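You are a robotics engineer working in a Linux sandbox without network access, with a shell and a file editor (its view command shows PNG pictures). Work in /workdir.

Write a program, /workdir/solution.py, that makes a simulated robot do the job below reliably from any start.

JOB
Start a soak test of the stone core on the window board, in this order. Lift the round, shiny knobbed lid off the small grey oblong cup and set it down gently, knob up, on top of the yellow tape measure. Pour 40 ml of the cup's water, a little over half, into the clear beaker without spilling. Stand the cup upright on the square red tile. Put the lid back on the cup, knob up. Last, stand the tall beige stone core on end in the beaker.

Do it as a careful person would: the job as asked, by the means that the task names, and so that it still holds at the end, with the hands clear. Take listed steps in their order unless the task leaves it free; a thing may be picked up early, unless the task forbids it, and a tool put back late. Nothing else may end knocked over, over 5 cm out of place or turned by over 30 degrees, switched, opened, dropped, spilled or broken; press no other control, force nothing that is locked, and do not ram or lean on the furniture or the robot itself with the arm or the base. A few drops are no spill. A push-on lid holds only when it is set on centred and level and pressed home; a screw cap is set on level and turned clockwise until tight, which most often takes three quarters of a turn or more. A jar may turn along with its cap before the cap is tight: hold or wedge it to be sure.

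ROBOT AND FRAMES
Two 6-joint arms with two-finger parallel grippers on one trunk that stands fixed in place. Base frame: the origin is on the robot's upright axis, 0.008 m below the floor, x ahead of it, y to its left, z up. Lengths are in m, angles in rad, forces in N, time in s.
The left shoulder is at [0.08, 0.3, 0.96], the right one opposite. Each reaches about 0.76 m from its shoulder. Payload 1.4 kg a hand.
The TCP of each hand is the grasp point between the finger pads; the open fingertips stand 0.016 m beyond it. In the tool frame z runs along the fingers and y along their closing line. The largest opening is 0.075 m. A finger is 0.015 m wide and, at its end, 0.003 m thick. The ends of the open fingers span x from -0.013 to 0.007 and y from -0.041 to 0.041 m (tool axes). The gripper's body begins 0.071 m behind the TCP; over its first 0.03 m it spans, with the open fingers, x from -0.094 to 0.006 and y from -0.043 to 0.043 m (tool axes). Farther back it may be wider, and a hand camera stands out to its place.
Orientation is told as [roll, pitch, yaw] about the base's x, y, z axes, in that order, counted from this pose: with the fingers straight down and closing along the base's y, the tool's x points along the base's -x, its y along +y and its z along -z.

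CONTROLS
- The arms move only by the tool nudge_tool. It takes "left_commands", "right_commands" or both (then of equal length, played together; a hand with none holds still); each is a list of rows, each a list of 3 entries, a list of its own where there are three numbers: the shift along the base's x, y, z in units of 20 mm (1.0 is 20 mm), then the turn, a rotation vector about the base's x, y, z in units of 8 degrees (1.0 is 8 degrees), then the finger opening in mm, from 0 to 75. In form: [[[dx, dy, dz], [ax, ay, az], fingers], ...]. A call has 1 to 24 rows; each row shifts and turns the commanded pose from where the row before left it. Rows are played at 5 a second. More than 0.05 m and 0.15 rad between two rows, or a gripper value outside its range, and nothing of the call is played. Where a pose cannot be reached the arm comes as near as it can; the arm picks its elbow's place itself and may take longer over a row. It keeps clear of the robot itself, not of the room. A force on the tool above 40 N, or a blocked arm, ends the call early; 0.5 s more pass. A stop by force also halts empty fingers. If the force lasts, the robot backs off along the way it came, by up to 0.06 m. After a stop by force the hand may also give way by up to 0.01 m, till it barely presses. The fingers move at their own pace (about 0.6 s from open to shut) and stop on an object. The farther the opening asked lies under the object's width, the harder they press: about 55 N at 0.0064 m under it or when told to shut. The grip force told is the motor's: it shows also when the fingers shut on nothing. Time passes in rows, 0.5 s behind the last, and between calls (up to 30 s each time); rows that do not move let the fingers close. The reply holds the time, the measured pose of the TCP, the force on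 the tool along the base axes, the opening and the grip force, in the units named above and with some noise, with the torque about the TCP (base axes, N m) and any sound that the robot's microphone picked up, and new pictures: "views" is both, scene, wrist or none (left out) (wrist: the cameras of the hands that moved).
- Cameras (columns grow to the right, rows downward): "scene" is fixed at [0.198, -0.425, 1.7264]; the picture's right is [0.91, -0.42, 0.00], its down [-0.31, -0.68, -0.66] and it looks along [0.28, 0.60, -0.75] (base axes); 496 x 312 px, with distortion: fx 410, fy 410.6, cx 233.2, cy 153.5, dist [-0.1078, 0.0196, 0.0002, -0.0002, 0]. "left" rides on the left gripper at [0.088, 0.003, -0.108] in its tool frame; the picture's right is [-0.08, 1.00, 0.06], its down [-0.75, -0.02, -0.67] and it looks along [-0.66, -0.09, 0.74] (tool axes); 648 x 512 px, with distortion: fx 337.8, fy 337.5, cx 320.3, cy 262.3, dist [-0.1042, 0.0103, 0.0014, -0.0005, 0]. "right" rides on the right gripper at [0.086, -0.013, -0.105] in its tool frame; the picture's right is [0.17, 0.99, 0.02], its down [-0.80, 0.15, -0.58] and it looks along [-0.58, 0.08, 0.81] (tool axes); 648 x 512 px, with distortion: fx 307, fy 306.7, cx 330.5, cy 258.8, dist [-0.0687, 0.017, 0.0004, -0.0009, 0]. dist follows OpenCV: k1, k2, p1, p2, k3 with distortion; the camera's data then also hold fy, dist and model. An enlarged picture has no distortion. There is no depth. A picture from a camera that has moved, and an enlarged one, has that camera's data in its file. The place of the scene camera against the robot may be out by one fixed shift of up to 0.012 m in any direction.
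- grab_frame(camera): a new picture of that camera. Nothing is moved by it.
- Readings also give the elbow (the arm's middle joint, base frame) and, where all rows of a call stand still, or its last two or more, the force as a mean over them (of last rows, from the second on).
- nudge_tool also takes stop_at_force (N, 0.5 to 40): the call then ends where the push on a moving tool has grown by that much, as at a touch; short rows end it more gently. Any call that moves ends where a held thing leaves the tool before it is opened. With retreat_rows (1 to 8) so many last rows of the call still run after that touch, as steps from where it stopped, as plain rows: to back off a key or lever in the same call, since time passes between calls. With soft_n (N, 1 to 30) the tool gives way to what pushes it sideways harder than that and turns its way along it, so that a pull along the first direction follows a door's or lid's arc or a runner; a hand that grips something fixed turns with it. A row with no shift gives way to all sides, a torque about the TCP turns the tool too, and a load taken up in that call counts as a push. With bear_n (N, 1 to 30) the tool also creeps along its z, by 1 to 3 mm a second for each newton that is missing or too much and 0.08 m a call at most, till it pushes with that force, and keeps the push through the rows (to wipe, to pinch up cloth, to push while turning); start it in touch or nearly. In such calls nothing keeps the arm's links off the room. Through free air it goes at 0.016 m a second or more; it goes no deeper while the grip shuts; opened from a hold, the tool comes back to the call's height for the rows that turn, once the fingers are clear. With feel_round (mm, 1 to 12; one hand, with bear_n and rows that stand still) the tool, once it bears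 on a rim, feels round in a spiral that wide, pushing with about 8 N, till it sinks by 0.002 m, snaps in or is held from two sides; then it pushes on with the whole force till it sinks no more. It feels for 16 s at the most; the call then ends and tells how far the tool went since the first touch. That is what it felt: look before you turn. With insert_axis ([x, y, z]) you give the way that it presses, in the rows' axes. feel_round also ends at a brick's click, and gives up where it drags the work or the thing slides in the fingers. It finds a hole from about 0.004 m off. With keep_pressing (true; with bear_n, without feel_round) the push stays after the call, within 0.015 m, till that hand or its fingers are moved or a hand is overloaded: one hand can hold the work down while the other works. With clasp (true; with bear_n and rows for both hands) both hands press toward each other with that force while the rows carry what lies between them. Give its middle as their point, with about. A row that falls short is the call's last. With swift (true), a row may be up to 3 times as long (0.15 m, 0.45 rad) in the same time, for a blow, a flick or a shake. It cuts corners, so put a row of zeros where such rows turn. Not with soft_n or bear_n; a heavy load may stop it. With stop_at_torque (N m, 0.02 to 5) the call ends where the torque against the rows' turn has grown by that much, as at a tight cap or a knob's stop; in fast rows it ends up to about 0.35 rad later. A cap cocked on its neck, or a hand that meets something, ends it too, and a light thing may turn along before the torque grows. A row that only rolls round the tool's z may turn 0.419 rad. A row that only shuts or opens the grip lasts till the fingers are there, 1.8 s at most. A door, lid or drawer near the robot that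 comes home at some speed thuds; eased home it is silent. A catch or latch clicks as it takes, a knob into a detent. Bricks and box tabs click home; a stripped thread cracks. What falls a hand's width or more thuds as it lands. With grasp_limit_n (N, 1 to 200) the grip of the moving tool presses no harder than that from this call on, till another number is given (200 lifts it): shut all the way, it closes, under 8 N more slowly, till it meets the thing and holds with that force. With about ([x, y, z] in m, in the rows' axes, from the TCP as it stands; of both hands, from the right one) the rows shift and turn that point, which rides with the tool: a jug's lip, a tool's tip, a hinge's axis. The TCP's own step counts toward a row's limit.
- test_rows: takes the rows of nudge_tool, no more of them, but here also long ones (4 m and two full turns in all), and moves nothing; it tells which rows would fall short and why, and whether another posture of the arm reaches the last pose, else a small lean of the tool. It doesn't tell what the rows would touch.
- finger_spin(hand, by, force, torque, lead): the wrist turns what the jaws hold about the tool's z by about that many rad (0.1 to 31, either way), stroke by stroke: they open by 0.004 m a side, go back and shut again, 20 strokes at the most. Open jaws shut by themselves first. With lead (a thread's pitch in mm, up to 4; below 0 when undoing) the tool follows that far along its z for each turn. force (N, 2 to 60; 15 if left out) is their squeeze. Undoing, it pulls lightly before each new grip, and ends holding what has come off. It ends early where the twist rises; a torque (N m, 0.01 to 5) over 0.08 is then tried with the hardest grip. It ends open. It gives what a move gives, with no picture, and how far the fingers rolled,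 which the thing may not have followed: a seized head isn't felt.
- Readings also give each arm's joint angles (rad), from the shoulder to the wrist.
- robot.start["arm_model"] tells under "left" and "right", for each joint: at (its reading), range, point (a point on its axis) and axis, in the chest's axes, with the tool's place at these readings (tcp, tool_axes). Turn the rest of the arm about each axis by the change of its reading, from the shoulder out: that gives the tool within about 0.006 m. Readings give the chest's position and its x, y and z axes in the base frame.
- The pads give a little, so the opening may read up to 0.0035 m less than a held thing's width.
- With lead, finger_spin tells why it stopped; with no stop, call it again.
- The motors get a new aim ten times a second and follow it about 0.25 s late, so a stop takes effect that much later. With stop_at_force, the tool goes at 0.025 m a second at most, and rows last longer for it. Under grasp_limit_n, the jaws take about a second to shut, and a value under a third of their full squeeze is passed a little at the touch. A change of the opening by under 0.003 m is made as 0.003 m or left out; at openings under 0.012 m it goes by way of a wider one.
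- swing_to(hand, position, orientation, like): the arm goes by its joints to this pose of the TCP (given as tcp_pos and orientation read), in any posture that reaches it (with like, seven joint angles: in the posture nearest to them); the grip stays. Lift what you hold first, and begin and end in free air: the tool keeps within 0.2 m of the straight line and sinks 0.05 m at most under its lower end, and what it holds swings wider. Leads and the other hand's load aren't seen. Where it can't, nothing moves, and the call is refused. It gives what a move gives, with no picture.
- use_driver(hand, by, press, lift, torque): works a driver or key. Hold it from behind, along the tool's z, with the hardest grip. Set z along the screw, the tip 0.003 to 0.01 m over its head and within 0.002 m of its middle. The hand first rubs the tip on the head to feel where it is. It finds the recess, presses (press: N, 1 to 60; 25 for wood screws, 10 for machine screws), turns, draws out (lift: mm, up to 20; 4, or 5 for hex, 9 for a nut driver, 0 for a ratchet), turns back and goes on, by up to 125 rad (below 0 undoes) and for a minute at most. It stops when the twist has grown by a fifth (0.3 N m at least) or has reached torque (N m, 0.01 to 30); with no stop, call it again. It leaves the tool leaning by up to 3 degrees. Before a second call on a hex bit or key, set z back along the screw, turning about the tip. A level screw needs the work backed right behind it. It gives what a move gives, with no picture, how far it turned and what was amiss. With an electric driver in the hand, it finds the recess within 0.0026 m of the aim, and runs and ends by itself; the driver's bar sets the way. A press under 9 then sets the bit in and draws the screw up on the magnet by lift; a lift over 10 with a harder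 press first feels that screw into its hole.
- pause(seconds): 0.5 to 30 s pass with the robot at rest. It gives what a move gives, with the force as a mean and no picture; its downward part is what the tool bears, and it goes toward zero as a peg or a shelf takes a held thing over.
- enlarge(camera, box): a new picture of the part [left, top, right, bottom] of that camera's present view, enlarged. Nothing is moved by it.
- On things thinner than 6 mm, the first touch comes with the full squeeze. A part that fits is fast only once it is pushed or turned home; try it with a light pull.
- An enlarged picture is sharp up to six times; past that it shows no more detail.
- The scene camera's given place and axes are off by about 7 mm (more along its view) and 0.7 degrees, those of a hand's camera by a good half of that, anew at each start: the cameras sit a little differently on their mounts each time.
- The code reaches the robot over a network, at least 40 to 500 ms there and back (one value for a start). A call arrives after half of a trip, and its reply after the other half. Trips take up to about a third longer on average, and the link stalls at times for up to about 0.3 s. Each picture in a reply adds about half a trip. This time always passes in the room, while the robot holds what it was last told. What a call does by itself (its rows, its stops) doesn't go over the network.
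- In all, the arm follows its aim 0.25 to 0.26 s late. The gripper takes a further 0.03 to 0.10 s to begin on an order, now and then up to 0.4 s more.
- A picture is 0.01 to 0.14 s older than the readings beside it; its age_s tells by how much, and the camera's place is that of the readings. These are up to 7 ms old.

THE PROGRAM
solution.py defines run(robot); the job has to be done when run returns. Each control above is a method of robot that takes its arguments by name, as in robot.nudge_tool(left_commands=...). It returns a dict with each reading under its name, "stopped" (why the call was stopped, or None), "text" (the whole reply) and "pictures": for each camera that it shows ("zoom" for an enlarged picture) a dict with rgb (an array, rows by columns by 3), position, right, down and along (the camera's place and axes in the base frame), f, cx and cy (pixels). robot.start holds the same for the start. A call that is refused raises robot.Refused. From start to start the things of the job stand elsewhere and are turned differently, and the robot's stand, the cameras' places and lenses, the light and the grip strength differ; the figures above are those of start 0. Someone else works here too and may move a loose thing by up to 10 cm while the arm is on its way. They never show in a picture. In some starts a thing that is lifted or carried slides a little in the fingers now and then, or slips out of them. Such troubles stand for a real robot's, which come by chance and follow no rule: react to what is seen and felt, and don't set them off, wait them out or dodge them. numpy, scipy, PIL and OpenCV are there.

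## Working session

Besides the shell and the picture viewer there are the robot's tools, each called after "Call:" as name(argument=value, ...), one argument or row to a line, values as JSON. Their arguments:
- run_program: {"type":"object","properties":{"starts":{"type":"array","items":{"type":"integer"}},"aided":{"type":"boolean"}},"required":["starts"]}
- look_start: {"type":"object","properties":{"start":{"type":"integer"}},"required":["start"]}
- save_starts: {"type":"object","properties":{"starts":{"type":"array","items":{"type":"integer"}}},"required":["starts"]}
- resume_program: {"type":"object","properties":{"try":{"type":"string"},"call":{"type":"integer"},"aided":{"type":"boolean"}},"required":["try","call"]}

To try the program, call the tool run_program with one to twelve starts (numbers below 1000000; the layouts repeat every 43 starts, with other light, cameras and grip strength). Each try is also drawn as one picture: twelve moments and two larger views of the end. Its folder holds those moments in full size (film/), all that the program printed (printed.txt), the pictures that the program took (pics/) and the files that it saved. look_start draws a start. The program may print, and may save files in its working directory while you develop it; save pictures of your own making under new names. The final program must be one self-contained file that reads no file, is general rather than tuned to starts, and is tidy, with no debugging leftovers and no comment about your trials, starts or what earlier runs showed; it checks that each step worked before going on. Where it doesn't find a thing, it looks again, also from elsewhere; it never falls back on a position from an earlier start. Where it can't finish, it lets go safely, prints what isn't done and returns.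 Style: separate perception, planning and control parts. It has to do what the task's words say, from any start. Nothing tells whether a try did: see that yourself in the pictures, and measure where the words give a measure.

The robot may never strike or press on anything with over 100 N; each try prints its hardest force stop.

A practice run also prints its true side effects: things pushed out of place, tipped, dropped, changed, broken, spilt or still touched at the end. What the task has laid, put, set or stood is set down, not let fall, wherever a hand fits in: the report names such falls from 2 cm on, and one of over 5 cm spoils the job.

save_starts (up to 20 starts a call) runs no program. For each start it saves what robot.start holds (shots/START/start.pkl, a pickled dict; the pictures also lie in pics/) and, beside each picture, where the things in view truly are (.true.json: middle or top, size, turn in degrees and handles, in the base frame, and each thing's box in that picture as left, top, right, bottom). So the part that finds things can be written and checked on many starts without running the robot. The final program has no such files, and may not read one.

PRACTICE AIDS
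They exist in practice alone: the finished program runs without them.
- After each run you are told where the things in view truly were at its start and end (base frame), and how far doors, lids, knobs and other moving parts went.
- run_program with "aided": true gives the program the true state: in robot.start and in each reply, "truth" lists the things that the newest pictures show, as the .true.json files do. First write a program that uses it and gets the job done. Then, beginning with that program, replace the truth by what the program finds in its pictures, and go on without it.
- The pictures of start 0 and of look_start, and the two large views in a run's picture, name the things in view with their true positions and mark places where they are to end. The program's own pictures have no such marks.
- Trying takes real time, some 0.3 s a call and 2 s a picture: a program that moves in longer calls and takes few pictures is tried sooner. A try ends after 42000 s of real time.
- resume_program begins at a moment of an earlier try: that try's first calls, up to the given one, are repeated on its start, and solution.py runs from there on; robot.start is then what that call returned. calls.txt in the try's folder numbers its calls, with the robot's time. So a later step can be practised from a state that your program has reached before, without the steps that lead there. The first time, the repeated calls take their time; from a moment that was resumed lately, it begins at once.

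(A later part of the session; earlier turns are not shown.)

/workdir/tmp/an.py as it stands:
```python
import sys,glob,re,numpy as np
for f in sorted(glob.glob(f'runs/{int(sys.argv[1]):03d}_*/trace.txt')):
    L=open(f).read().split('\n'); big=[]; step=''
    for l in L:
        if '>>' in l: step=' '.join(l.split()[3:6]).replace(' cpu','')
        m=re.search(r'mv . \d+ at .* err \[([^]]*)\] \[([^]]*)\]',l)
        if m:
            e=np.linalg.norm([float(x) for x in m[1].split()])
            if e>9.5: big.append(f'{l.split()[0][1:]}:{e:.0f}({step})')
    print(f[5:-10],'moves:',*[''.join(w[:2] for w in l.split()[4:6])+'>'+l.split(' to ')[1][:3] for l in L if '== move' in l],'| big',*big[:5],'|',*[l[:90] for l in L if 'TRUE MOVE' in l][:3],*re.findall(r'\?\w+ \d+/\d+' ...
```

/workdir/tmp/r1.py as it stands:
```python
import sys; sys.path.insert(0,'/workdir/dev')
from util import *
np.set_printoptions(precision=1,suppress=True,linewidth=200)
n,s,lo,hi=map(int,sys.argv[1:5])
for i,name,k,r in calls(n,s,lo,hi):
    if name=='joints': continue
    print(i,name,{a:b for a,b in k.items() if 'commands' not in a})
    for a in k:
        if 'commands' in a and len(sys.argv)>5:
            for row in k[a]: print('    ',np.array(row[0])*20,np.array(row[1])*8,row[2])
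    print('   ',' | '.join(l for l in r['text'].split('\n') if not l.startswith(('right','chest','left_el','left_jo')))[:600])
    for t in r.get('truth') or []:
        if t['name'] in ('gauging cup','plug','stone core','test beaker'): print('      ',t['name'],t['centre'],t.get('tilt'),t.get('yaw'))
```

Call:
run_program(
  starts=[200,201,202,204,215,216,217,218],
  aided=true,
)

```text
start 200: the program ran to its end; ended at 247 s after 172 calls; force stops 0; side effects: none; picture: runs/029_start200/film.png
truly, at the start (base frame, m): plug middle [0.584, 0.001, 0.953], turned -20.0 degrees; tape measure middle [0.686, 0.155, 0.893], turned 155.0 degrees; gauging cup middle [0.584, 0.001, 0.902], turned -139.0 degrees; test beaker middle [0.518, 0.243, 0.91], turned -96.0 degrees; lifted quarry tile middle [0.531, 0.422, 0.875], turned 44.0 degrees; stone core middle [0.698, -0.03, 0.937], turned 29.0 degrees; yellow card middle [0.563, -0.093, 0.866], its own corners [[0.535, -0.069, 0.865], [0.541, -0.124, 0.865], [0.591, -0.118, 0.865], [0.585, -0.063, 0.865]], 100% lying open; scrap of red barrier tape middle [0.667, -0.134, 0.871], its own corners [[0.586, -0.138, 0.865], [0.605, -0.186, 0.869], [0.747, -0.131, 0.867], [0.73, -0.085, 0.865]], 81% lying open
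truly, at the end (base frame, m): plug middle [0.535, 0.42, 0.973], turned 19.0 degrees; tape measure middle [0.687, 0.155, 0.893], turned 154.0 degrees; gauging cup middle [0.533, 0.422, 0.922], turned -160.0 degrees; test beaker middle [0.518, 0.243, 0.91], turned -96.0 degrees; lifted quarry tile middle [0.531, 0.422, 0.875], turned 44.0 degrees; stone core middle [0.524, 0.244, 0.941], turned 27.0 degrees; laser level middle [0.563, 0.679, 0.986], turned -97.0 degrees
truly, parts that move: tape measure hook slides from 0 (shut) to 75 (open) mm: -0 at the start, -0 to -0 on the way, -0 at the end; laser level head turns from 0 (shut) to 360 (open) degrees: 0 at the start, 0 to 0 on the way, 0 at the end; laser level power button slides from 0 (shut) to 3 (open) mm: -0 at the start, -0 to -0 on the way, -0 at the end; front window right casement turns from 0 (shut) to 75 (open) degrees: 0 at the start, 0 to 0 on the way, 0 at the end
Done: find the things
Done: set the lid on the tape measure
Poured 39.2 ml of 111.3 ml.
Done: pour 40 ml into the beaker and stand the cup on the tile
Done: put the lid back on the cup
Done: stand the core in the beaker
Done: check that all still stands in its place

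start 201: the program ran to its end; ended at 228 s after 146 calls; force stops 0; side effects: none; picture: runs/029_start201/film.png
truly, at the start (base frame, m): plug middle [0.618, -0.089, 0.957], turned -179.0 degrees; tape measure middle [0.567, -0.003, 0.895], turned -175.0 degrees; gauging cup middle [0.618, -0.089, 0.906], turned -179.0 degrees; test beaker middle [0.574, 0.158, 0.913], turned -146.0 degrees; lifted quarry tile middle [0.651, 0.344, 0.878], turned 28.0 degrees; stone core middle [0.71, -0.023, 0.941], turned -150.0 degrees; scrap of red barrier tape middle [0.646, -0.233, 0.874], its own corners [[0.565, -0.223, 0.868], [0.576, -0.274, 0.872], [0.725, -0.244, 0.87], [0.716, -0.195, 0.868]], 81% lying open; tape measure hook middle [0.526, -0.007, 0.881], slid to -0.0 (shut 0.0, open 0.073); laser level middle [0.68, 0.586, 0.989], turned -107.0 degrees
truly, at the end (base frame, m): plug middle [0.652, 0.343, 0.977], turned -140.0 degrees; tape measure middle [0.567, -0.003, 0.895], turned -175.0 degrees; gauging cup middle [0.653, 0.344, 0.926], turned -180.0 degrees; test beaker middle [0.574, 0.158, 0.913], turned -146.0 degrees; lifted quarry tile middle [0.651, 0.344, 0.878], turned 28.0 degrees; stone core middle [0.577, 0.161, 0.945], turned -142.0 degrees
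truly, parts that move: tape measure hook slides from 0 (shut) to 73 (open) mm: -0 at the start, -0 to -0 on the way, -0 at the end; laser level head turns from 0 (shut) to 360 (open) degrees: 0 at the start, 0 to 0 on the way, 0 at the end; laser level power button slides from 0 (shut) to 3 (open) mm: -0 at the start, -0 to -0 on the way, -0 at the end; front window right casement turns from 0 (shut) to 75 (open) degrees: 0 at the start, 0 to 0 on the way, 0 at the end
Done: find the things
Done: set the lid on the tape measure
Poured 39.2 ml of 110.6 ml.
Done: pour 40 ml into the beaker and stand the cup on the tile
Done: put the lid back on the cup
Done: stand the core in the beaker
Done: check that all still stands in its place

start 202: the program ran to its end; ended at 235 s after 135 calls; force stops 0; side effects: none; picture: runs/029_start202/film.png
truly, at the start (base frame, m): plug middle [0.415, 0.114, 0.949], turned 109.0 degrees; tape measure middle [0.386, 0.23, 0.886], turned 171.0 degrees; gauging cup middle [0.415, 0.114, 0.898], turned 109.0 degrees; test beaker middle [0.549, 0.234, 0.905], turned -105.0 degrees; lifted quarry tile middle [0.423, 0.377, 0.87], turned 167.0 degrees; stone core middle [0.585, 0.035, 0.933], turned 103.0 degrees; tape measure hook middle [0.347, 0.236, 0.872], slid to -0.0 (shut 0.0, open 0.069); yellow card middle [0.427, -0.115, 0.861], its own corners [[0.399, -0.09, 0.86], [0.405, -0.145, 0.86], [0.455, -0.139, 0.86], [0.449, -0.085, 0.861]], 100% lying open; scrap of red barrier tape middle [0.53, -0.157, 0.866], its own corners [[0.45, -0.16, 0.86], [0.468, -0.208, 0.864], [0.611, -0.155, 0.863], [0.594, -0.108, 0.86]], 81% lying open; laser level middle [0.434, 0.657, 0.981], turned -98.0 degrees
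truly, at the end (base frame, m): plug middle [0.422, 0.377, 0.969], turned 150.0 degrees; tape measure middle [0.386, 0.23, 0.886], turned 170.0 degrees; gauging cup middle [0.423, 0.377, 0.918], turned -170.0 degrees; test beaker middle [0.549, 0.234, 0.905], turned -105.0 degrees; lifted quarry tile middle [0.423, 0.377, 0.87], turned 167.0 degrees; stone core middle [0.552, 0.235, 0.937], turned 102.0 degrees; tape measure hook middle [0.347, 0.237, 0.872], slid to -0.0 (shut 0.0, open 0.069); laser level middle [0.434, 0.657, 0.981], turned -98.0 degrees
truly, parts that move: tape measure hook slides from 0 (shut) to 69 (open) mm: -0 at the start, -0 to -0 on the way, -0 at the end; laser level head turns from 0 (shut) to 360 (open) degrees: 0 at the start, 0 to 0 on the way, 0 at the end; front window right casement turns from 0 (shut) to 75 (open) degrees: 0 at the start, 0 to 0 on the way, 0 at the end
Done: find the things
Done: set the lid on the tape measure
Poured 40.0 ml of 112.1 ml.
Done: pour 40 ml into the beaker and stand the cup on the tile
Done: put the lid back on the cup
Done: stand the core in the beaker
Done: check that all still stands in its place

start 204: the program ran to its end; ended at 181 s after 131 calls; force stops 0; side effects: none; picture: runs/029_start204/film.png
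truly, at the start (base frame, m): plug middle [0.543, 0.009, 0.951], turned -175.0 degrees; tape measure middle [0.405, 0.024, 0.889], turned -77.0 degrees; gauging cup middle [0.543, 0.009, 0.9], turned -175.0 degrees; test beaker middle [0.504, 0.174, 0.907], turned -52.0 degrees; lifted quarry tile middle [0.526, 0.367, 0.872], turned -79.0 degrees; stone core middle [0.541, -0.14, 0.935], turned 52.0 degrees; yellow card middle [0.37, -0.154, 0.863], its own corners [[0.347, -0.125, 0.862], [0.343, -0.18, 0.862], [0.393, -0.184, 0.862], [0.397, -0.129, 0.863]], 100% lying open; scrap of red barrier tape middle [0.466, -0.21, 0.868], its own corners [[0.389, -0.183, 0.863], [0.389, -0.235, 0.867], [0.541, -0.237, 0.865], [0.543, -0.187, 0.862]], 85% lying open; laser level middle [0.514, 0.604, 0.983], turned -108.0 degrees
truly, at the end (base frame, m): plug middle [0.527, 0.365, 0.971], turned -156.0 degrees; tape measure middle [0.405, 0.023, 0.889], turned -77.0 degrees; gauging cup middle [0.528, 0.365, 0.92], turned -169.0 degrees; test beaker middle [0.504, 0.174, 0.907], turned -52.0 degrees; lifted quarry tile middle [0.526, 0.367, 0.872], turned -79.0 degrees; stone core middle [0.51, 0.172, 0.939], turned 38.0 degrees; laser level middle [0.514, 0.604, 0.983], turned -108.0 degrees; yellow card middle [0.37, -0.154, 0.863], its own corners [[0.347, -0.125, 0.862], [0.343, -0.18, 0.862], [0.393, -0.184, 0.862], [0.397, -0.129, 0.863]], 100% lying open; scrap of red barrier tape middle [0.466, -0.21, 0.868], its own corners [[0.389, -0.182, 0.864], [0.389, -0.235, 0.866], [0.541, -0.237, 0.866], [0.543, -0.187, 0.863]], 86% lying open
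truly, parts that move: laser level head turns from 0 (shut) to 360 (open) degrees: 0 at the start, 0 to 0 on the way, 0 at the end; laser level power button slides from 0 (shut) to 3 (open) mm: -0 at the start, -0 to -0 on the way, -0 at the end; front window right casement turns from 0 (shut) to 75 (open) degrees: 0 at the start, 0 to 0 on the way, 0 at the end
Done: find the things
Done: set the lid on the tape measure
Poured 39.2 ml of 110.6 ml.
Done: pour 40 ml into the beaker and stand the cup on the tile
Done: put the lid back on the cup
Done: stand the core in the beaker
Done: check that all still stands in its place

start 215: the program ran to its end; ended at 256 s after 165 calls; force stops 0; side effects: none; picture: runs/029_start215/film.png
truly, at the start (base frame, m): plug middle [0.442, -0.056, 0.961], turned 100.0 degrees; tape measure middle [0.431, 0.08, 0.899], turned 145.0 degrees; gauging cup middle [0.442, -0.056, 0.91], turned 100.0 degrees; test beaker middle [0.55, 0.109, 0.918], turned 87.0 degrees; lifted quarry tile middle [0.505, 0.3, 0.883], turned 157.0 degrees; stone core middle [0.543, -0.148, 0.945], turned -9.0 degrees; yellow card middle [0.402, -0.178, 0.874], its own corners [[0.381, -0.148, 0.873], [0.374, -0.202, 0.873], [0.424, -0.208, 0.873], [0.43, -0.154, 0.873]], 100% lying open; scrap of red barrier tape middle [0.493, -0.242, 0.878], its own corners [[0.414, -0.227, 0.873], [0.421, -0.278, 0.877], [0.572, -0.258, 0.875], [0.567, -0.209, 0.873]], 81% lying open; tape measure hook middle [0.398, 0.103, 0.885], slid to -0.0 (shut 0.0, open 0.07); laser level power button middle [0.521, 0.597, 0.915], slid to -0.0 (shut 0.0, open 0.003); laser level middle [0.584, 0.573, 0.993], turned -111.0 degrees
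truly, at the end (base frame, m): plug middle [0.509, 0.299, 0.981], turned 141.0 degrees; tape measure middle [0.431, 0.081, 0.899], turned 145.0 degrees; gauging cup middle [0.509, 0.299, 0.93], turned 179.0 degrees; test beaker middle [0.55, 0.109, 0.918], turned 87.0 degrees; lifted quarry tile middle [0.505, 0.3, 0.883], turned 157.0 degrees; stone core middle [0.552, 0.109, 0.949], turned 12.0 degrees; laser level power button middle [0.521, 0.597, 0.915], slid to -0.0 (shut 0.0, open 0.003); yellow card middle [0.402, -0.178, 0.874], its own corners [[0.381, -0.148, 0.873], [0.374, -0.202, 0.873], [0.424, -0.208, 0.873], [0.43, -0.154, 0.873]], 100% lying open; laser level middle [0.584, 0.573, 0.993], turned -111.0 degrees; scrap of red barrier tape middle [0.493, -0.242, 0.878], its own corners [[0.414, -0.227, 0.873], [0.421, -0.278, 0.877], [0.572, -0.258, 0.875], [0.567, -0.209, 0.873]], 81% lying open; tape measure hook middle [0.398, 0.104, 0.885], slid to -0.0 (shut 0.0, open 0.07)
truly, parts that move: tape measure hook slides from 0 (shut) to 70 (open) mm: -0 at the start, -0 to -0 on the way, -0 at the end; laser level power button slides from 0 (shut) to 3 (open) mm: -0 at the start, -0 to -0 on the way, -0 at the end; laser level head turns from 0 (shut) to 360 (open) degrees: 0 at the start, 0 to 0 on the way, 0 at the end; front window right casement turns from 0 (shut) to 75 (open) degrees: 0 at the start, 0 to 0 on the way, 0 at the end
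Done: find the things
Done: set the lid on the tape measure
Trouble: the right arm stopped: a pose was out of reach
Poured 40.0 ml of 112.1 ml.
Done: pour 40 ml into the beaker and stand the cup on the tile
Done: put the lid back on the cup
Done: stand the core in the beaker
Done: check that all still stands in its place

start 216: the program ran to its end; ended at 238 s after 163 calls; force stops 0; side effects: none; picture: runs/029_start216/film.png
truly, at the start (base frame, m): plug middle [0.44, 0.013, 0.949], turned -112.0 degrees; tape measure middle [0.493, 0.134, 0.887], turned 108.0 degrees; gauging cup middle [0.44, 0.013, 0.898], turned -112.0 degrees; test beaker middle [0.515, 0.258, 0.905], turned -1.0 degrees; lifted quarry tile middle [0.465, 0.485, 0.87], turned -172.0 degrees; stone core middle [0.558, -0.023, 0.933], turned 1.0 degrees; yellow card middle [0.423, -0.098, 0.861], its own corners [[0.395, -0.074, 0.86], [0.401, -0.128, 0.86], [0.451, -0.123, 0.86], [0.445, -0.068, 0.86]], 100% lying open; scrap of red barrier tape middle [0.526, -0.14, 0.866], its own corners [[0.446, -0.143, 0.86], [0.464, -0.191, 0.864], [0.607, -0.137, 0.862], [0.59, -0.091, 0.86]], 81% lying open; laser level power button middle [0.361, 0.683, 0.902], slid to -0.0 (shut 0.0, open 0.003); laser level middle [0.428, 0.674, 0.981], turned -98.0 degrees
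truly, at the end (base frame, m): plug middle [0.469, 0.487, 0.969], turned -62.0 degrees; tape measure middle [0.493, 0.134, 0.887], turned 108.0 degrees; gauging cup middle [0.469, 0.487, 0.918], turned -111.0 degrees; test beaker middle [0.515, 0.258, 0.905], turned -1.0 degrees; lifted quarry tile middle [0.465, 0.485, 0.87], turned -172.0 degrees; stone core middle [0.521, 0.258, 0.937], turned 31.0 degrees; laser level power button middle [0.361, 0.683, 0.902], slid to -0.0 (shut 0.0, open 0.003); laser level middle [0.428, 0.674, 0.981], turned -98.0 degrees; tape measure hook middle [0.48, 0.173, 0.873], slid to -0.0 (shut 0.0, open 0.072); offcut of red cord middle [0.387, 0.786, 0.865]
truly, parts that move: laser level power button slides from 0 (shut) to 3 (open) mm: -0 at the start, -0 to -0 on the way, -0 at the end; tape measure hook slides from 0 (shut) to 72 (open) mm: -0 at the start, -0 to -0 on the way, -0 at the end; front window right casement turns from 0 (shut) to 75 (open) degrees: 0 at the start, 0 to 0 on the way, 0 at the end; laser level head turns from 0 (shut) to 360 (open) degrees: 0 at the start, 0 to 0 on the way, 0 at the end
Done: find the things
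Done: set the lid on the tape measure
Poured 40.0 ml of 111.3 ml.
Done: pour 40 ml into the beaker and stand the cup on the tile
Done: put the lid back on the cup
Done: stand the core in the beaker
Done: check that all still stands in its place

start 217: the program ran to its end; ended at 170 s after 119 calls; force stops 0; side effects: none; picture: runs/029_start217/film.png
truly, at the start (base frame, m): plug middle [0.417, 0.033, 0.945], turned -65.0 degrees; tape measure middle [0.39, 0.157, 0.883], turned -86.0 degrees; gauging cup middle [0.417, 0.033, 0.894], turned -65.0 degrees; test beaker middle [0.459, 0.262, 0.902], turned -169.0 degrees; lifted quarry tile middle [0.385, 0.408, 0.867], turned -83.0 degrees; stone core middle [0.532, 0.031, 0.929], turned -116.0 degrees; laser level middle [0.387, 0.675, 0.978], turned -100.0 degrees; yellow card middle [0.356, -0.096, 0.858], its own corners [[0.329, -0.071, 0.857], [0.333, -0.126, 0.857], [0.383, -0.122, 0.857], [0.379, -0.067, 0.857]], 100% lying open; scrap of red barrier tape middle [0.458, -0.141, 0.863], its own corners [[0.378, -0.142, 0.857], [0.394, -0.19, 0.861], [0.539, -0.142, 0.859], [0.524, -0.095, 0.857]], 81% lying open
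truly, at the end (base frame, m): plug middle [0.384, 0.407, 0.965], turned -16.0 degrees; tape measure middle [0.39, 0.157, 0.883], turned -86.0 degrees; gauging cup middle [0.384, 0.408, 0.914], turned 10.0 degrees; test beaker middle [0.459, 0.262, 0.902], turned -169.0 degrees; lifted quarry tile middle [0.385, 0.408, 0.867], turned -83.0 degrees; stone core middle [0.46, 0.261, 0.933], turned -125.0 degrees; laser level head middle [0.392, 0.674, 1.012], turned to 0.0 degrees (shut 0.0, open 360.0); laser level middle [0.387, 0.675, 0.978], turned -100.0 degrees; tape measure hook middle [0.392, 0.117, 0.869], slid to -0.0 (shut 0.0, open 0.07)
truly, parts that move: front window right casement turns from 0 (shut) to 75 (open) degrees: 0 at the start, 0 to 0 on the way, 0 at the end; front window left casement turns from 0 (shut) to 75 (open) degrees: 0 at the start, 0 to 0 on the way, 0 at the end; tape measure hook slides from 0 (shut) to 70 (open) mm: -0 at the start, -0 to -0 on the way, -0 at the end; laser level head turns from 0 (shut) to 360 (open) degrees: 0 at the start, 0 to 0 on the way, 0 at the end; laser level power button slides from 0 (shut) to 3 (open) mm: -0 at the start, -0 to -0 on the way, -0 at the end
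Done: find the things
Done: set the lid on the tape measure
Poured 40.8 ml of 112.1 ml.
Done: pour 40 ml into the beaker and stand the cup on the tile
Done: put the lid back on the cup
Done: stand the core in the beaker
Done: check that all still stands in its place

start 218: the program ran to its end; ended at 152 s after 102 calls; force stops 0; side effects: spilled 23 ml or g; something was spilt; picture: runs/029_start218/film.png
truly, at the start (base frame, m): plug middle [0.545, 0.077, 0.963], turned 87.0 degrees; tape measure middle [0.447, 0.041, 0.902], turned 22.0 degrees; gauging cup middle [0.545, 0.077, 0.912], turned 87.0 degrees; test beaker middle [0.42, 0.247, 0.92], turned -151.0 degrees; lifted quarry tile middle [0.439, 0.467, 0.885], turned 180.0 degrees; stone core middle [0.579, -0.026, 0.947], turned -7.0 degrees; yellow card middle [0.405, -0.095, 0.876], its own corners [[0.377, -0.07, 0.875], [0.382, -0.124, 0.875], [0.432, -0.12, 0.875], [0.427, -0.065, 0.875]], 100% lying open; scrap of red barrier tape middle [0.507, -0.139, 0.88], its own corners [[0.427, -0.14, 0.875], [0.444, -0.188, 0.879], [0.588, -0.138, 0.877], [0.572, -0.091, 0.875]], 81% lying open; laser level middle [0.425, 0.677, 0.995], turned -99.0 degrees; offcut of red cord middle [0.404, 0.771, 0.88]
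truly, at the end (base frame, m): plug middle [0.446, 0.041, 0.943], turned 57.0 degrees; tape measure middle [0.447, 0.041, 0.902], turned 22.0 degrees; gauging cup middle [0.507, 0.157, 0.912], turned 20.0 degrees; test beaker middle [0.414, 0.266, 0.92], turned -124.0 degrees; lifted quarry tile middle [0.439, 0.467, 0.885], turned 180.0 degrees; stone core middle [0.579, -0.026, 0.947], turned -7.0 degrees; laser level head middle [0.43, 0.676, 1.03], turned to 0.0 degrees (shut 0.0, open 360.0); laser level middle [0.425, 0.677, 0.995], turned -99.0 degrees
truly, parts that move: front window right casement turns from 0 (shut) to 75 (open) degrees: 0 at the start, 0 to 0 on the way, 0 at the end; tape measure hook slides from 0 (shut) to 73 (open) mm: -0 at the start, -0 to -0 on the way, -0 at the end; laser level head turns from 0 (shut) to 360 (open) degrees: 0 at the start, 0 to 0 on the way, 0 at the end
Done: find the things
Done: set the lid on the tape measure
Trouble: the left arm stopped: stopped in row 7 (left hand): the held thing left the tool; the commanded pose is now the measured one
Trouble: the water in the cup doesn't show
Trouble: the water in the cup doesn't show
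Trouble: the water in the cup doesn't show
Trouble: the water in the cup doesn't show
Trouble: the water in the cup doesn't show
Trouble: the water in the cup doesn't show
Trouble: the water in the cup doesn't show
NOT done: pour 40 ml into the beaker and stand the cup on the tile
NOT done: put the lid back on the cup
NOT done: stand the core in the beaker
NOT done: check that all still stands in its place
```

```bash
cd /workdir; n=$(grep -n "left the tool" runs/029_start218/trace.txt | head -1 | cut -d: -f1); sed -n "$((n-24)),$((n+30))p" runs/029_start218/trace.txt | cut -c1-240
```

```text
[38 61s]    mv l 1 at [430  40 967] err [-0.8 -0.4 -0. ] [-0.1  0.2 -0. ] open 19.5
[39 63s]    mv l 5 at [430  40 957] err [ 1.  -0.5  2.3] [-0.2 -0.1  0.1] open 19.5
[39 63s] >> left let_go cpu 12
[40 64s]    mv l 1 at [430  40 957] err [ 1.1 -0.5  2.3] [-0.3 -0.2 -0. ] open 19.5
[41 65s]    mv l 1 at [430  40 957] err [ 0.1 -1.7  2.8] [-0.4 -0.2 -0.1] open 32.5
[42 67s]    mv l 8 at [ 391   63 1010] err [ 0.3 -0.8 -0.5] [ 0.2  0.1 -0. ] open 32.5
[42 67s] >> left inspect lid cpu 12
[43 67s]    look +lid 100/83 [-0.6 -0.4 -0.5] +cup 89/92 [-0.2 -0.4 -0.8] +tape 46/98 [ 0.1 -0.1 -0.1] +core 40/86 [-2.8  2.8 -0.5]
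[43 67s]      vs truth lid [-11  -4   2] cup [-10  -5   3] tape [-13  -3   3] core [-14  -4   3]
[43 67s] == move left cup to spot pitch 50 cost 19.1
[43 67s] >> left take cup cpu 14
[44 71s]    mv l 6 at [484 126 990] err [0.2 1.  0. ] [0.1 0.3 0.1] open 18.6
[45 71s]    look +lid 45/87 [ 0.  -0.2 -0.6] +cup 97/92 [-0.8  0.4 -0.8] +core 66/92 [ 1.5 -1.2 -0.9]
[45 71s]      vs truth lid [-11  -4   2] cup [-11  -4   3] core [-13  -4   3]
[46 74s]    mv l 8 at [537 119 946] err [-0.6  0.9  1.3] [-0.1  0.2 -0.1] open 18.6
[47 74s]    look +cup 92/83 [ 0.   0.3 -0.5] +core 61/87 [ 1.4 -0.9 -0.5]
[47 74s]      vs truth cup [-11  -4   3] core [-12  -4   3]
[48 75s]    mv l 1 at [537 119 946] err [-1.4  0.8  1.4] [-0.1  0.3 -0. ] open 2.5
[49 76s]    mv l 1 at [537 119 946] err [ 1.2 -0.1  2.9] [-0.  -0.4 -0.2] open 2.5
[50 78s]    mv l 5 at [537 119 971] err [ 0.1  0.7 -3.6] [ 0.2  0.3 -0.2] open 2.5
[51 78s]    look H:cup 82/85 [ 0.2 -0.4 -1.1][-0.3  0.3 -0. ] +core 49/93 [-0.3 -1.1 -0.1]
[51 78s]      vs truth core [-13  -5   3] cup [-12  -4   3] tilt 0.1/0
[51 78s] >> left put cpu 15
[52 81s] !! TRUE MOVE test beaker [0.42, 0.247, 0.92] [0.414, 0.266, 0.92] 0
[52 81s] !! STOPPED stopped in row 7 (left hand): the held thing left the tool; the commanded pose is now the measured one ['time_s: 80.7', 'stopped in row 7 (left hand): the held thing left the tool; the commanded pose is now the measured 
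[52 81s] !! TROUBLE in put the left arm stopped: stopped in row 7 (left hand): the held thing left the tool; the commanded pose is now the measured one
[52 81s] >> left back_off cpu 15
[53 82s]    mv l 1 at [ 504  159 1081] err [ 0.2 -0.2  0.7] [-0.  -0.1  0. ] open 17.0
[54 84s]    mv l 8 at [ 449  169 1124] err [ 0.4  0.1 -1.3] [ 0.4  0.5 -0.2] open 17.0
[55 86s]    mv l 6 at [ 433  194 1086] err [ 0.2 -0.2 -0.2] [ 0.  -0.  -0.1] open 17.0
[56 86s]    look +lid 100/75 [-0.8  0.9  0. ] +cup 100/36 [-11.4   3.8   0.4] +tape 51/96 [-0.1  0.4 -0.2] +core 100/90 [-0.3  1.  -0.2] .beak 21/30 [-6.1  5.3  0.5]
[56 86s]      vs truth lid [-12  -3   3] cup [-10  -4   3] tape [-13  -2   3] core [-12  -5   3]
[56 86s] == move left cup to spot pitch 30 cost 14.1
[56 86s] >> left take cup cpu 18
[57 90s]    mv l 5 at [ 470  160 1005] err [-0.7  1.2  1.8] [-0.5 -0.3 -0.1] open 17.0
[58 90s]    look +lid 55/71 [ 0.1 -0.9 -0.4] +cup 100/93 [-0.1 -0.2 -0.5] .tape 25/89 [-0.6 -0.6 -0.1] +core 100/92 [ 0.8 -1.  -0.6] .beak 25/36 [-5.8 17.1 -0.2]
[58 90s]      vs truth lid [-12  -4   2] cup [-10  -4   3] core [-12  -5   3]
[59 93s]    mv l 8 at [505 161 946] err [-0.2 -0.9  1.7] [-0.4 -0.2  0.1] open 17.0
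[60 93s]    look +cup 93/91 [ 0.   0.1 -0.5] +core 72/92 [ 0.   0.  -0.3]
[60 93s]      vs truth cup [-10  -4   3] core [-12  -5   3]
[61 94s]    mv l 1 at [506 161 945] err [ 0.9  0.9 -1.9] [ 0.3  0.2 -0. ] open 17.0
[62 94s]    mv l 1 at [506 161 945] err [ 0.9  0.6 -1.5] [ 0.3  0.  -0. ] open 2.5
[63 95s]    mv l 1 at [506 161 945] err [ 3.1  1.3 -1.8] [ 0.2 -0.3  0.1] open 2.5
[64 97s]    mv l 5 at [506 161 970] err [ 1.1  1.8 -4.6] [0.4 0.1 0. ] open 2.5
[65 97s]    look H:cup 84/95 [ 0.3 -1.  -0.9][ 0.3  0.2 -0.3] +core 81/92 [-0.6  0.4  0. ]
[65 97s]      vs truth core [-12  -5   3] cup [-11  -4   4] tilt 0.3/0
[65 97s] >> left put cpu 18
[66 101s]    mv l 14 at [450 136 968] err [-1.1  0.6 -1.6] [-0.3  0.3  0.2] open 2.5
[67 102s]    mv l 4 at [450 136 950] err [-2.1  0.7  0.3] [-0.2  0.4  0.1] open 2.5
[68 102s]      align True [ 0.2 -0.5  0.6] [-0.1 -0.  -0.1]
[68 102s]    look H:cup 84/94 [-0.3  0.5  0.4][-0.4 -0.  -0.1] +lid 31/51 [0.3 0.9 0.1] .tape 27/85 [ 0.5  1.2 -0. ] +core 35/96 [ 6.5 -9.6 -0.3] .beak 29/22 [ 1.6 -7.3 -0.1]
[68 102s]      vs truth lid [-12  -4   2] core [-12  -5   3] cup [-12  -3   2] tilt 0.4/0
[69 104s]    mv l 5 at [450 136 940] err [-0.2 -0.1  3.4] [-0.5 -0.2 -0. ] open 2.5
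[69 104s] >> left let_go cpu 19
[70 105s]    mv l 1 at [450 136 940] err [ 0.  -0.1  3.5] [-0.5 -0.3 -0. ] open 2.5
```

View /workdir/runs/029_start218/film.png

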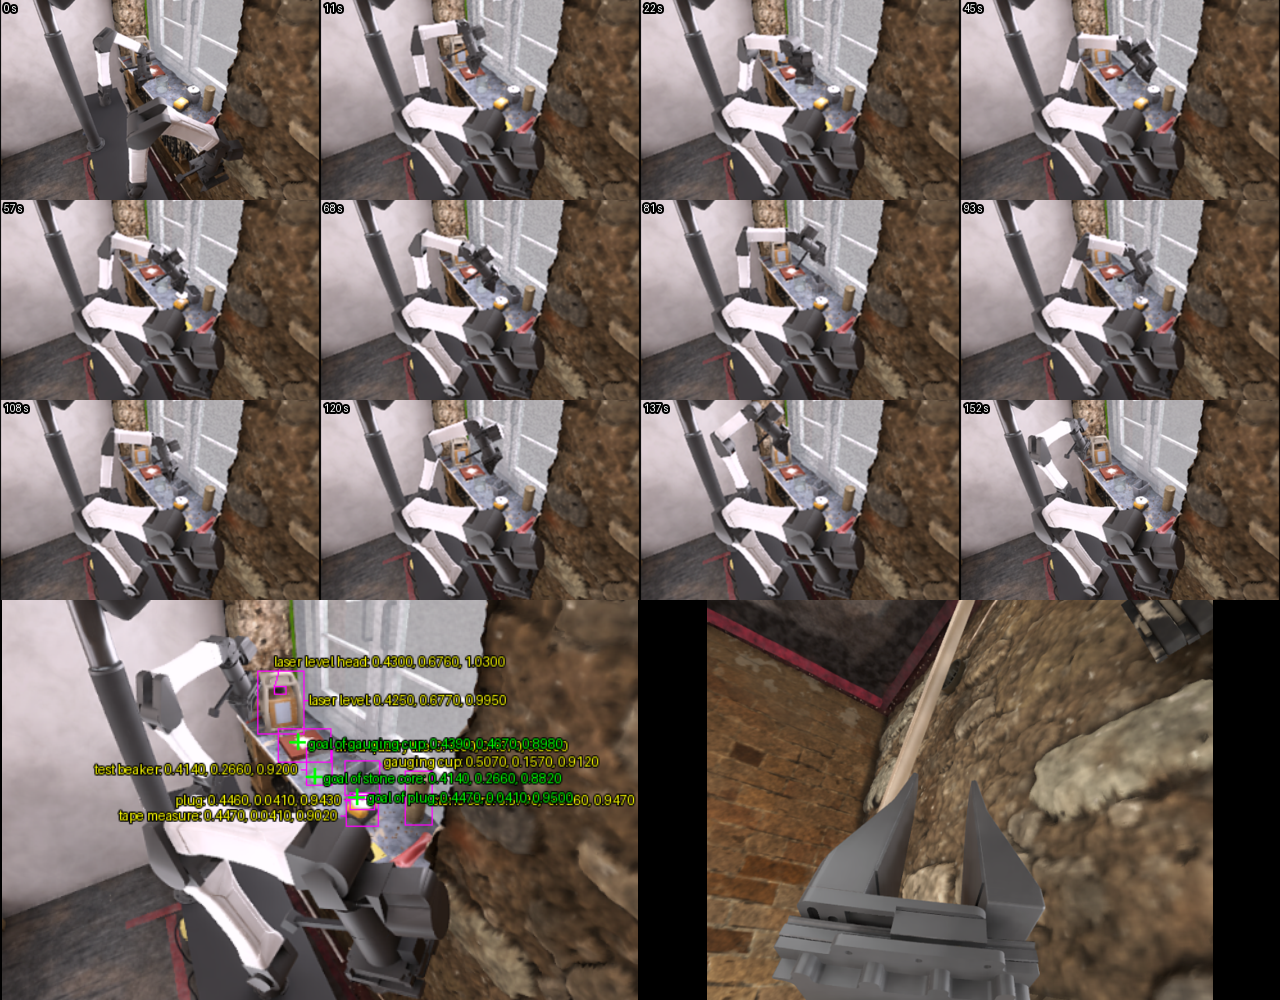

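```bash
cd /workdir; OMP_NUM_THREADS=1 python3 tmp/r1.py 29 218 50 56 v | cut -c1-420; sed -n '/^\[70 105s\]/,$p' runs/029_start218/trace.txt | cut -c1-200 | grep -v "mv l" | head -70
```

```text
50 nudge_tool {}
     [-2.5  1.1  8.1] [ 0.  0. -0.] 0.0
     [-0.2  0.1  7.8] [-0.  -0.1 -0. ] 0.0
     [-0.2  0.2  8.4] [-0. -0. -0.] 0.0
     [-0.1  0.1  5. ] [-0. -0. -0.] 0.0
     [-0.   0.   1.7] [-0. -0. -0.] 0.0
    time_s: 77.8 | left_tcp_pos: [0.5485, 0.1214, 0.9758] | left_orientation: [-0.131, -0.913, 0.033] | left_wrist_force: [0.1, -0.2, -3.2] | left_moment: [0.02, -0.09, 0.02] | left_opening: 0.0025 | left_grasp_force: 52.1 | left joints allow a turn about the tool's z of: [2.269, -1.745]
       plug [0.446, 0.041, 0.943] 0 57.0
       gauging cup [0.547, 0.076, 0.932] 0 86.0
       test beaker [0.42, 0.247, 0.92] 0 -151.0
       stone core [0.579, -0.026, 0.947] 0 -7.0
51 grab_frame {'camera': 'left'}
    taken
       plug [0.446, 0.041, 0.943] 0 57.0
       gauging cup [0.547, 0.076, 0.932] 0 86.0
       test beaker [0.42, 0.247, 0.92] 0 -151.0
       stone core [0.579, -0.026, 0.947] 0 -7.0
52 nudge_tool {}
     [-3.7  0.9  6.7] [ 0.   0.1 -0. ] 0.0
     [-7.1  2.3 14.1] [ 0.  0. -0.] 0.0
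     [-10.6   3.4  21.2] [ 0.  0. -0.] 0.0
     [-10.5   3.4  21.2] [ 0.  0. -0.] 0.0
     [-10.7   3.4  21.1] [ 0.  0. -0.] 0.0
     [-4.7 11.4 15.7] [ 0.1  0.  -0.4] 0.0
     [ 7.8 23.2 -5.3] [ 0.6  0.1 -1.7] 0.0
     [ 6.4 23.5 -0.2] [ 0.5 -0.1 -1.7] 0.0
     [ 7.5 23.4 -0.4] [ 0.6  0.2 -1.8] 0.0
     [ 3.4 24.3 -2.3] [ 0.5  0.5 -1.7] 0.0
     [ 2.5 24.5 -0.6] [ 0.5  0.1 -1.7] 0.0
     [ 1.2 24.6 -0.7] [ 0.5  0.1 -1.7] 0.0
     [-0.1 24.6 -0.8] [ 0.5  0.2 -1.7] 0.0
     [-1.4 24.6 -0.8] [ 0.4  0.2 -1.7] 0.0
     [-2.8 24.4 -0.9] [ 0.4  0.2 -1.7] 0.0
     [ -1.4   7.5 -19.4] [ 0.1  0.  -0.5] 0.0
     [ -0.8  -0.2 -19. ] [ 0.2 -0.6 -0. ] 0.0
     [  0.5   0.2 -24.7] [-0.   0.1 -0. ] 0.0
     [  0.7   0.2 -26.3] [-0.2  0.8 -0. ] 0.0
     [  0.   0. -12.] [-0.  0. -0.] 0.0
     [-0.1 -0.  -4. ] [-0.  0. -0.] 0.0
    time_s: 80.7 | left_tcp_pos: [0.5153, 0.1619, 1.0897] | left_orientation: [-0.154, -0.955, 0.029] | left_wrist_force: [0.1, 0.8, -1.1] | left_moment: [-0.01, -0.02, 0.02] | left_opening: 0.0009 | left_grasp_force: 0.1 | left joints allow a turn about the tool's z of: [2.269, -1.745] | stopped in row 7 (left hand): the held thing left the tool; the commanded pose is now the measured one
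       plug [0.446, 0.041, 0.943] 0 57.0
       gauging cup [0.521, 0.214, 0.912] 0 84.0
       test beaker [0.414, 0.266, 0.92] 0 -124.0
       stone core [0.579, -0.026, 0.947] 0 -7.0
53 nudge_tool {}
     [-0.  0.  0.] [-0. -0.  0.] 17.0
    time_s: 81.7 | left_tcp_pos: [0.5152, 0.1617, 1.0897] | left_orientation: [-0.154, -0.955, 0.029] | left_wrist_force: [0.2, -0.1, -0.5] | left_mean force: [-0.32, 0.18, -0.3] | left_moment: [0.03, -0.01, -0.02] | left_opening: 0.017 | left_grasp_force: 0.0 | left joints allow a turn about the tool's z of: [2.269, -1.745]
       plug [0.446, 0.041, 0.943] 0 57.0
       gauging cup [0.521, 0.214, 0.912] 0 84.0
       test beaker [0.414, 0.266, 0.92] 0 -124.0
       stone core [0.579, -0.026, 0.947] 0 -7.0
54 nudge_tool {}
     [-6.6  1.2  0.6] [ 0.2  0.5 -0.2] 17.0
     [-7.5 -1.7  5.2] [ 0.  -0.  -0.1] 17.0
     [-9.7  2.1  7.7] [-0.1  0.   0.2] 17.0
     [-9.8  1.9  7.7] [-0.  0.  0.] 17.0
     [-9.1  1.6 10.9] [-0.2 -0.4  0. ] 17.0
     [-7.5  1.3  9.8] [-0.2 -0.4  0. ] 17.0
     [-5.   0.9  3.8] [-0.  0.  0.] 17.0
     [-1.7  0.3  1.3] [-0.  0.  0.] 17.0
    time_s: 83.9 | left_tcp_pos: [0.4607, 0.1699, 1.1302] | left_orientation: [-0.143, -0.942, 0.014] | left_wrist_force: [-0.3, 1.1, -2.1] | left_moment: [0.02, -0.04, -0.04] | left_opening: 0.017 | left_grasp_force: 0.1 | left joints allow a turn about the tool's z of: [2.269, -1.745]
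       plug [0.446, 0.041, 0.943] 0 57.0
       gauging cup [0.521, 0.214, 0.912] 0 84.0
       test beaker [0.414, 0.266, 0.92] 0 -124.0
       stone core [0.579, -0.026, 0.947] 0 -7.0
55 nudge_tool {}
     [ 2.1  5.2 -9.7] [ 1.4  2.3 -1.9] 17.0
     [-2.7  4.9 -7.9] [ 2.1  3.1 -3.4] 17.0
     [ -4.3   7.2 -11.9] [ 3.   4.7 -5.2] 17.0
     [ -3.7   5.9 -10. ] [ 2.5  3.9 -4.3] 17.0
     [-2.3  3.5 -6. ] [ 1.5  2.4 -2.6] 17.0
     [-0.8  1.2 -2. ] [ 0.5  0.8 -0.9] 17.0
    time_s: 85.8 | left_tcp_pos: [0.4463, 0.1964, 1.0896] | left_orientation: [0.03, -0.635, -0.423] | left_wrist_force: [-6.6, 1.5, -6.4] | left_moment: [-0.01, -0.01, 0.03] | left_opening: 0.017 | left_grasp_force: 0.2 | left joints allow a turn about the tool's z of: [1.92, -2.269]
       plug [0.446, 0.041, 0.943] 0 57.0
       gauging cup [0.521, 0.214, 0.912] 0 84.0
       test beaker [0.414, 0.266, 0.92] 0 -124.0
       stone core [0.579, -0.026, 0.947] 0 -7.0
56 grab_frame {'camera': 'left'}
    taken
       plug [0.446, 0.041, 0.943] 0 57.0
       gauging cup [0.521, 0.214, 0.912] 0 84.0
       test beaker [0.414, 0.266, 0.92] 0 -124.0
       stone core [0.579, -0.026, 0.947] 0 -7.0
[72 108s] >> left inspect cup cpu 19
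[74 110s]    look +lid 100/73 [ 0.1  0.3 -0.1] +cup 100/96 [ 0.4  0.1 -0.2] +tape 48/98 [ 0.1 -0.7 -0.3] .core 29/89 [-1.2  2.  -0.2] .beak 27/21 [ 7.4 -3.5  0.3]
[74 110s]      vs truth lid [-12  -3   3] cup [-11  -4   3] tape [-13  -3   3]
[74 110s] == move left cup to tile pitch 40 cost 4.7
[74 110s] >> left measure_water cpu 20
[76 114s]    look +lid 100/81 [ 0.3  0.1 -0.6] +cup 100/96 [ 0.7  0.2 -0.8] +tape 48/98 [ 0.   0.  -0.3] +core 66/74 [-0.4  0.9 -0.1]
[76 114s]      vs truth lid [-11  -3   2] cup [-11  -3   3] tape [-13  -3   3] core [-13  -4   3]
[77 114s] !! TROUBLE in measure_water the water in the cup doesn't show
[77 114s] >> left back_off cpu 21
[78 116s] == move left cup to tile pitch 40 cost 4.6
[78 116s] >> left measure_water cpu 22
[79 116s]    look +lid 100/78 [-0.1  0.1 -0.4] +cup 100/93 [ 0.   0.  -0.6] +tape 48/96 [-0.1  0.1 -0.1] +core 73/78 [ 0.1 -0.1 -0.2]
[79 116s]      vs truth lid [-11  -3   2] cup [-11  -3   3] tape [-13  -3   3] core [-13  -4   3]
[80 116s] !! TROUBLE in measure_water the water in the cup doesn't show
[80 116s] >> left back_off cpu 23
[81 120s] == move left cup to tile pitch 40 cost 4.6
[81 120s] >> left measure_water cpu 24
[83 123s]    look +lid 100/87 [ 0.2 -0.1 -0.7] +cup 100/94 [-0.  -0.1 -0.8] +tape 32/95 [ 0.2 -0.  -0.1] +core 100/94 [ 0.7 -0.6 -0.8] +beak 61/90 [-7.1 18.9  0. ] +tile 31/92 [0.5 0.4 0. ]
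[83 123s]      vs truth lid [-11  -3   2] cup [-11  -3   3] tape [-13  -3   3] core [-12  -5   3] beak [-10  -3   3] tile [-9 -3  3]
[84 123s] !! TROUBLE in measure_water the water in the cup doesn't show
[84 123s] >> left back_off cpu 24
[85 125s] == move left cup to tile pitch 50 cost 3.6
[85 125s] >> left measure_water cpu 25
[87 128s]    look +lid 100/84 [-0.1 -0.3 -0.6] +cup 100/93 [ 0.4 -0.3 -1. ] .tape 25/94 [-0.4 -0.2 -0. ] +core 100/90 [ 0.4 -0.4 -0.4] +beak 56/95 [-0.2 -0.3  0.2] +tile 43/90 [ 0.8  1.  -0.3]
[87 128s]      vs truth lid [-11  -4   2] cup [-10  -4   2] core [-12  -5   3] beak [-11  -4   3] tile [-9 -2  2]
[88 128s] !! TROUBLE in measure_water the water in the cup doesn't show
[88 128s] >> left back_off cpu 26
[89 131s] == move left cup to tile pitch 50 cost 3.6
[89 131s] >> left measure_water cpu 27
[91 134s]    look +lid 100/75 [-0.5  0.3 -0.2] +cup 100/93 [-0.9  0.4 -0.4] +tape 48/96 [-0.3  0.1 -0.1] +core 100/89 [-1.5  1.2 -0.1] .beak 24/90 [ 0.1  0.3 -0. ]
[91 134s]      vs truth lid [-12  -3   3] cup [-11  -3   3] tape [-13  -3   3] core [-12  -5   3]
[92 134s] !! TROUBLE in measure_water the water in the cup doesn't show
[92 134s] >> left back_off cpu 27
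[93 137s] == move left cup to tile pitch 50 cost 3.6
[93 137s] >> left measure_water cpu 29
[95 140s]    look +lid 100/80 [-0.2  0.   0.2] +cup 100/91 [ 0.5 -0.1 -0.8] +tape 49/94 [-0.1  0.1  0.1] +core 97/85 [-0.2  0.1 -0. ] +beak 42/95 [ 0.5  0.1 -0.3]
[95 140s]      vs truth lid [-12  -3   3] cup [-11  -4   3] tape [-13  -3   3] core [-12  -5   3] beak [-10  -4   2]
[96 140s] !! TROUBLE in measure_water the water in the cup doesn't show
[96 140s] >> left back_off cpu 29
[97 142s] == move left cup to tile pitch 50 cost 3.6
[97 142s] >> left measure_water cpu 30
[99 146s]    look +lid 100/77 [ 0.4 -0.2 -0.6] +cup 100/92 [-0.2 -0.2 -0.7] +tape 47/98 [ 0.3 -0.1 -0.3] +core 89/90 [-0.1 -0.2 -0.2]
[99 146s]      vs truth lid [-12  -3   2] cup [-11  -4   3] tape [-13  -3   3] core [-13  -5   3]
[100 146s] !! TROUBLE in measure_water the water in the cup doesn't show
[100 146s] >> left back_off cpu 31
[102 152s] end cpu 31
```

```bash
cd /workdir; OMP_NUM_THREADS=1 python3 tmp/an.py 29 | cut -c1-220 | head -60; n=$(grep -n "out of reach" runs/029_start215/trace.txt | head -1 | cut -d: -f1); sed -n "$((n-14)),$((n+14))p" runs/029_start215/trace.txt | cut -c1-330
```

```text
029_start200 moves: leli>tap ricu>spo lecu>til leli>cup leco>bea | big 165:10(left let_go) |
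029_start201 moves: rili>tap lecu>til leli>cup rico>bea | big |
029_start202 moves: leli>tap lecu>til leli>cup leco>bea | big |
029_start204 moves: leli>tap lecu>til leli>cup leco>bea | big |
029_start215 moves: leli>tap ricu>spo lecu>spo lecu>til leli>cup leco>bea | big |
029_start216 moves: leli>tap ricu>spo lecu>til leli>cup leco>bea | big |
029_start217 moves: leli>tap lecu>til leli>cup leco>bea | big |
029_start218 moves: leli>tap lecu>spo lecu>spo lecu>til lecu>til lecu>til lecu>til lecu>til lecu>til lecu>til | big | [52 81s] !! TRUE MOVE test beaker [0.42, 0.247, 0.92] [0.414, 0.266, 0.92] 0
[43 79s]    mv r 14 at [ 219 -160 1100] err [-2.   0.7 -0.5] [-0.2  0.4  1.1] open 74.9
[45 82s]    mv r 8 at [ 339  -20 1100] err [-1.2  0.2  0.8] [ 0.2  0.2 -0. ] open 74.9
[47 84s]    mv r 6 at [ 330    0 1150] err [ 0.7 -0.8 -1.2] [-0.4  0.4 -0. ] open 74.9
[49 86s]    mv r 7 at [ 360  -80 1090] err [ 0.9 -0.2 -2.5] [-0.3 -0.   0.2] open 74.9
[50 86s]      align True [ 7.7 11.  11.8] [ 3.1 -3.9  1.7]
[50 86s]      align True [-3.   3.7 -1.1] [-0.4 -0.5 -0.5]
[50 86s]      align True [ 2.6 16.5  9.8] [ 2.7 -3.8  1.1]
[50 86s]      align True [ 2.6 15.2 11.3] [ 2.5 -5.   1. ]
[50 86s]      align True [7.2 8.3 5.2] [ 1.5 -6.1  1. ]
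[50 86s]      align True [-1.3  1.2 -2.8] [-0.1 -0.6 -0.1]
[50 86s]      align True [-0.8  0.8 -2.1] [ 0.1 -0.3  0. ]
[50 86s]      align True [-0.3  0.2 -1.6] [ 0.2 -0.3  0.1]
[50 86s] >> right take cup cpu 15
[51 90s] !! TEXT ['time_s: 90.3']
[51 90s] !! TROUBLE in take the right arm stopped: a pose was out of reach
[51 90s] >> right back_off cpu 15
[52 92s]    mv r 3 at [ 445  -77 1000] err [ 1.8 -2.5 -0.2] [ 0.  -0.2 -0. ] open 74.9
[52 92s] == move left cup to spot pitch 30 cost 9.1
[53 98s]    mv r 22 at [ 199 -449 1060] err [ 2.3 -1.5 -4. ] [0.6 0.2 0.4] open 74.9
[53 98s] >> left take cup cpu 16
[55 104s]    mv l 20 at [446 -20 993] err [-0.4 -0.6  2.3] [-0.1  0.2  0.1] open 73.5
[56 104s]    look +cup 100/87 [0.8 1.  0.1] +core 69/74 [-0.4  2.   0.2]
[56 104s]      vs truth cup [12 -1 -3] core [11 -1 -3]
[57 107s]    mv l 8 at [453 -54 934] err [0.3 0.7 2.9] [-0.3 -0.1 -0.1] open 73.5
[58 107s]    look +cup 100/66 [-0.8  0.1  0.3] +core 34/86 [-0.1 -1.6 -0. ]
[58 107s]      vs truth cup [11 -1 -3] core [11 -1 -3]
[59 109s]    mv l 1 at [452 -53 933] err [-0.7 -1.1  0.2] [ 0.  -0.1 -0.1] open 73.5
[60 110s]    mv l 1 at [452 -53 933] err [ 0.1 -0.3  0.8] [-0.  -0.1 -0.1] open 58.8
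[61 111s]    mv l 1 at [452 -53 933] err [ 0.2 -1.4  0.4] [-0.1 -0.  -0.1] open 58.8
```

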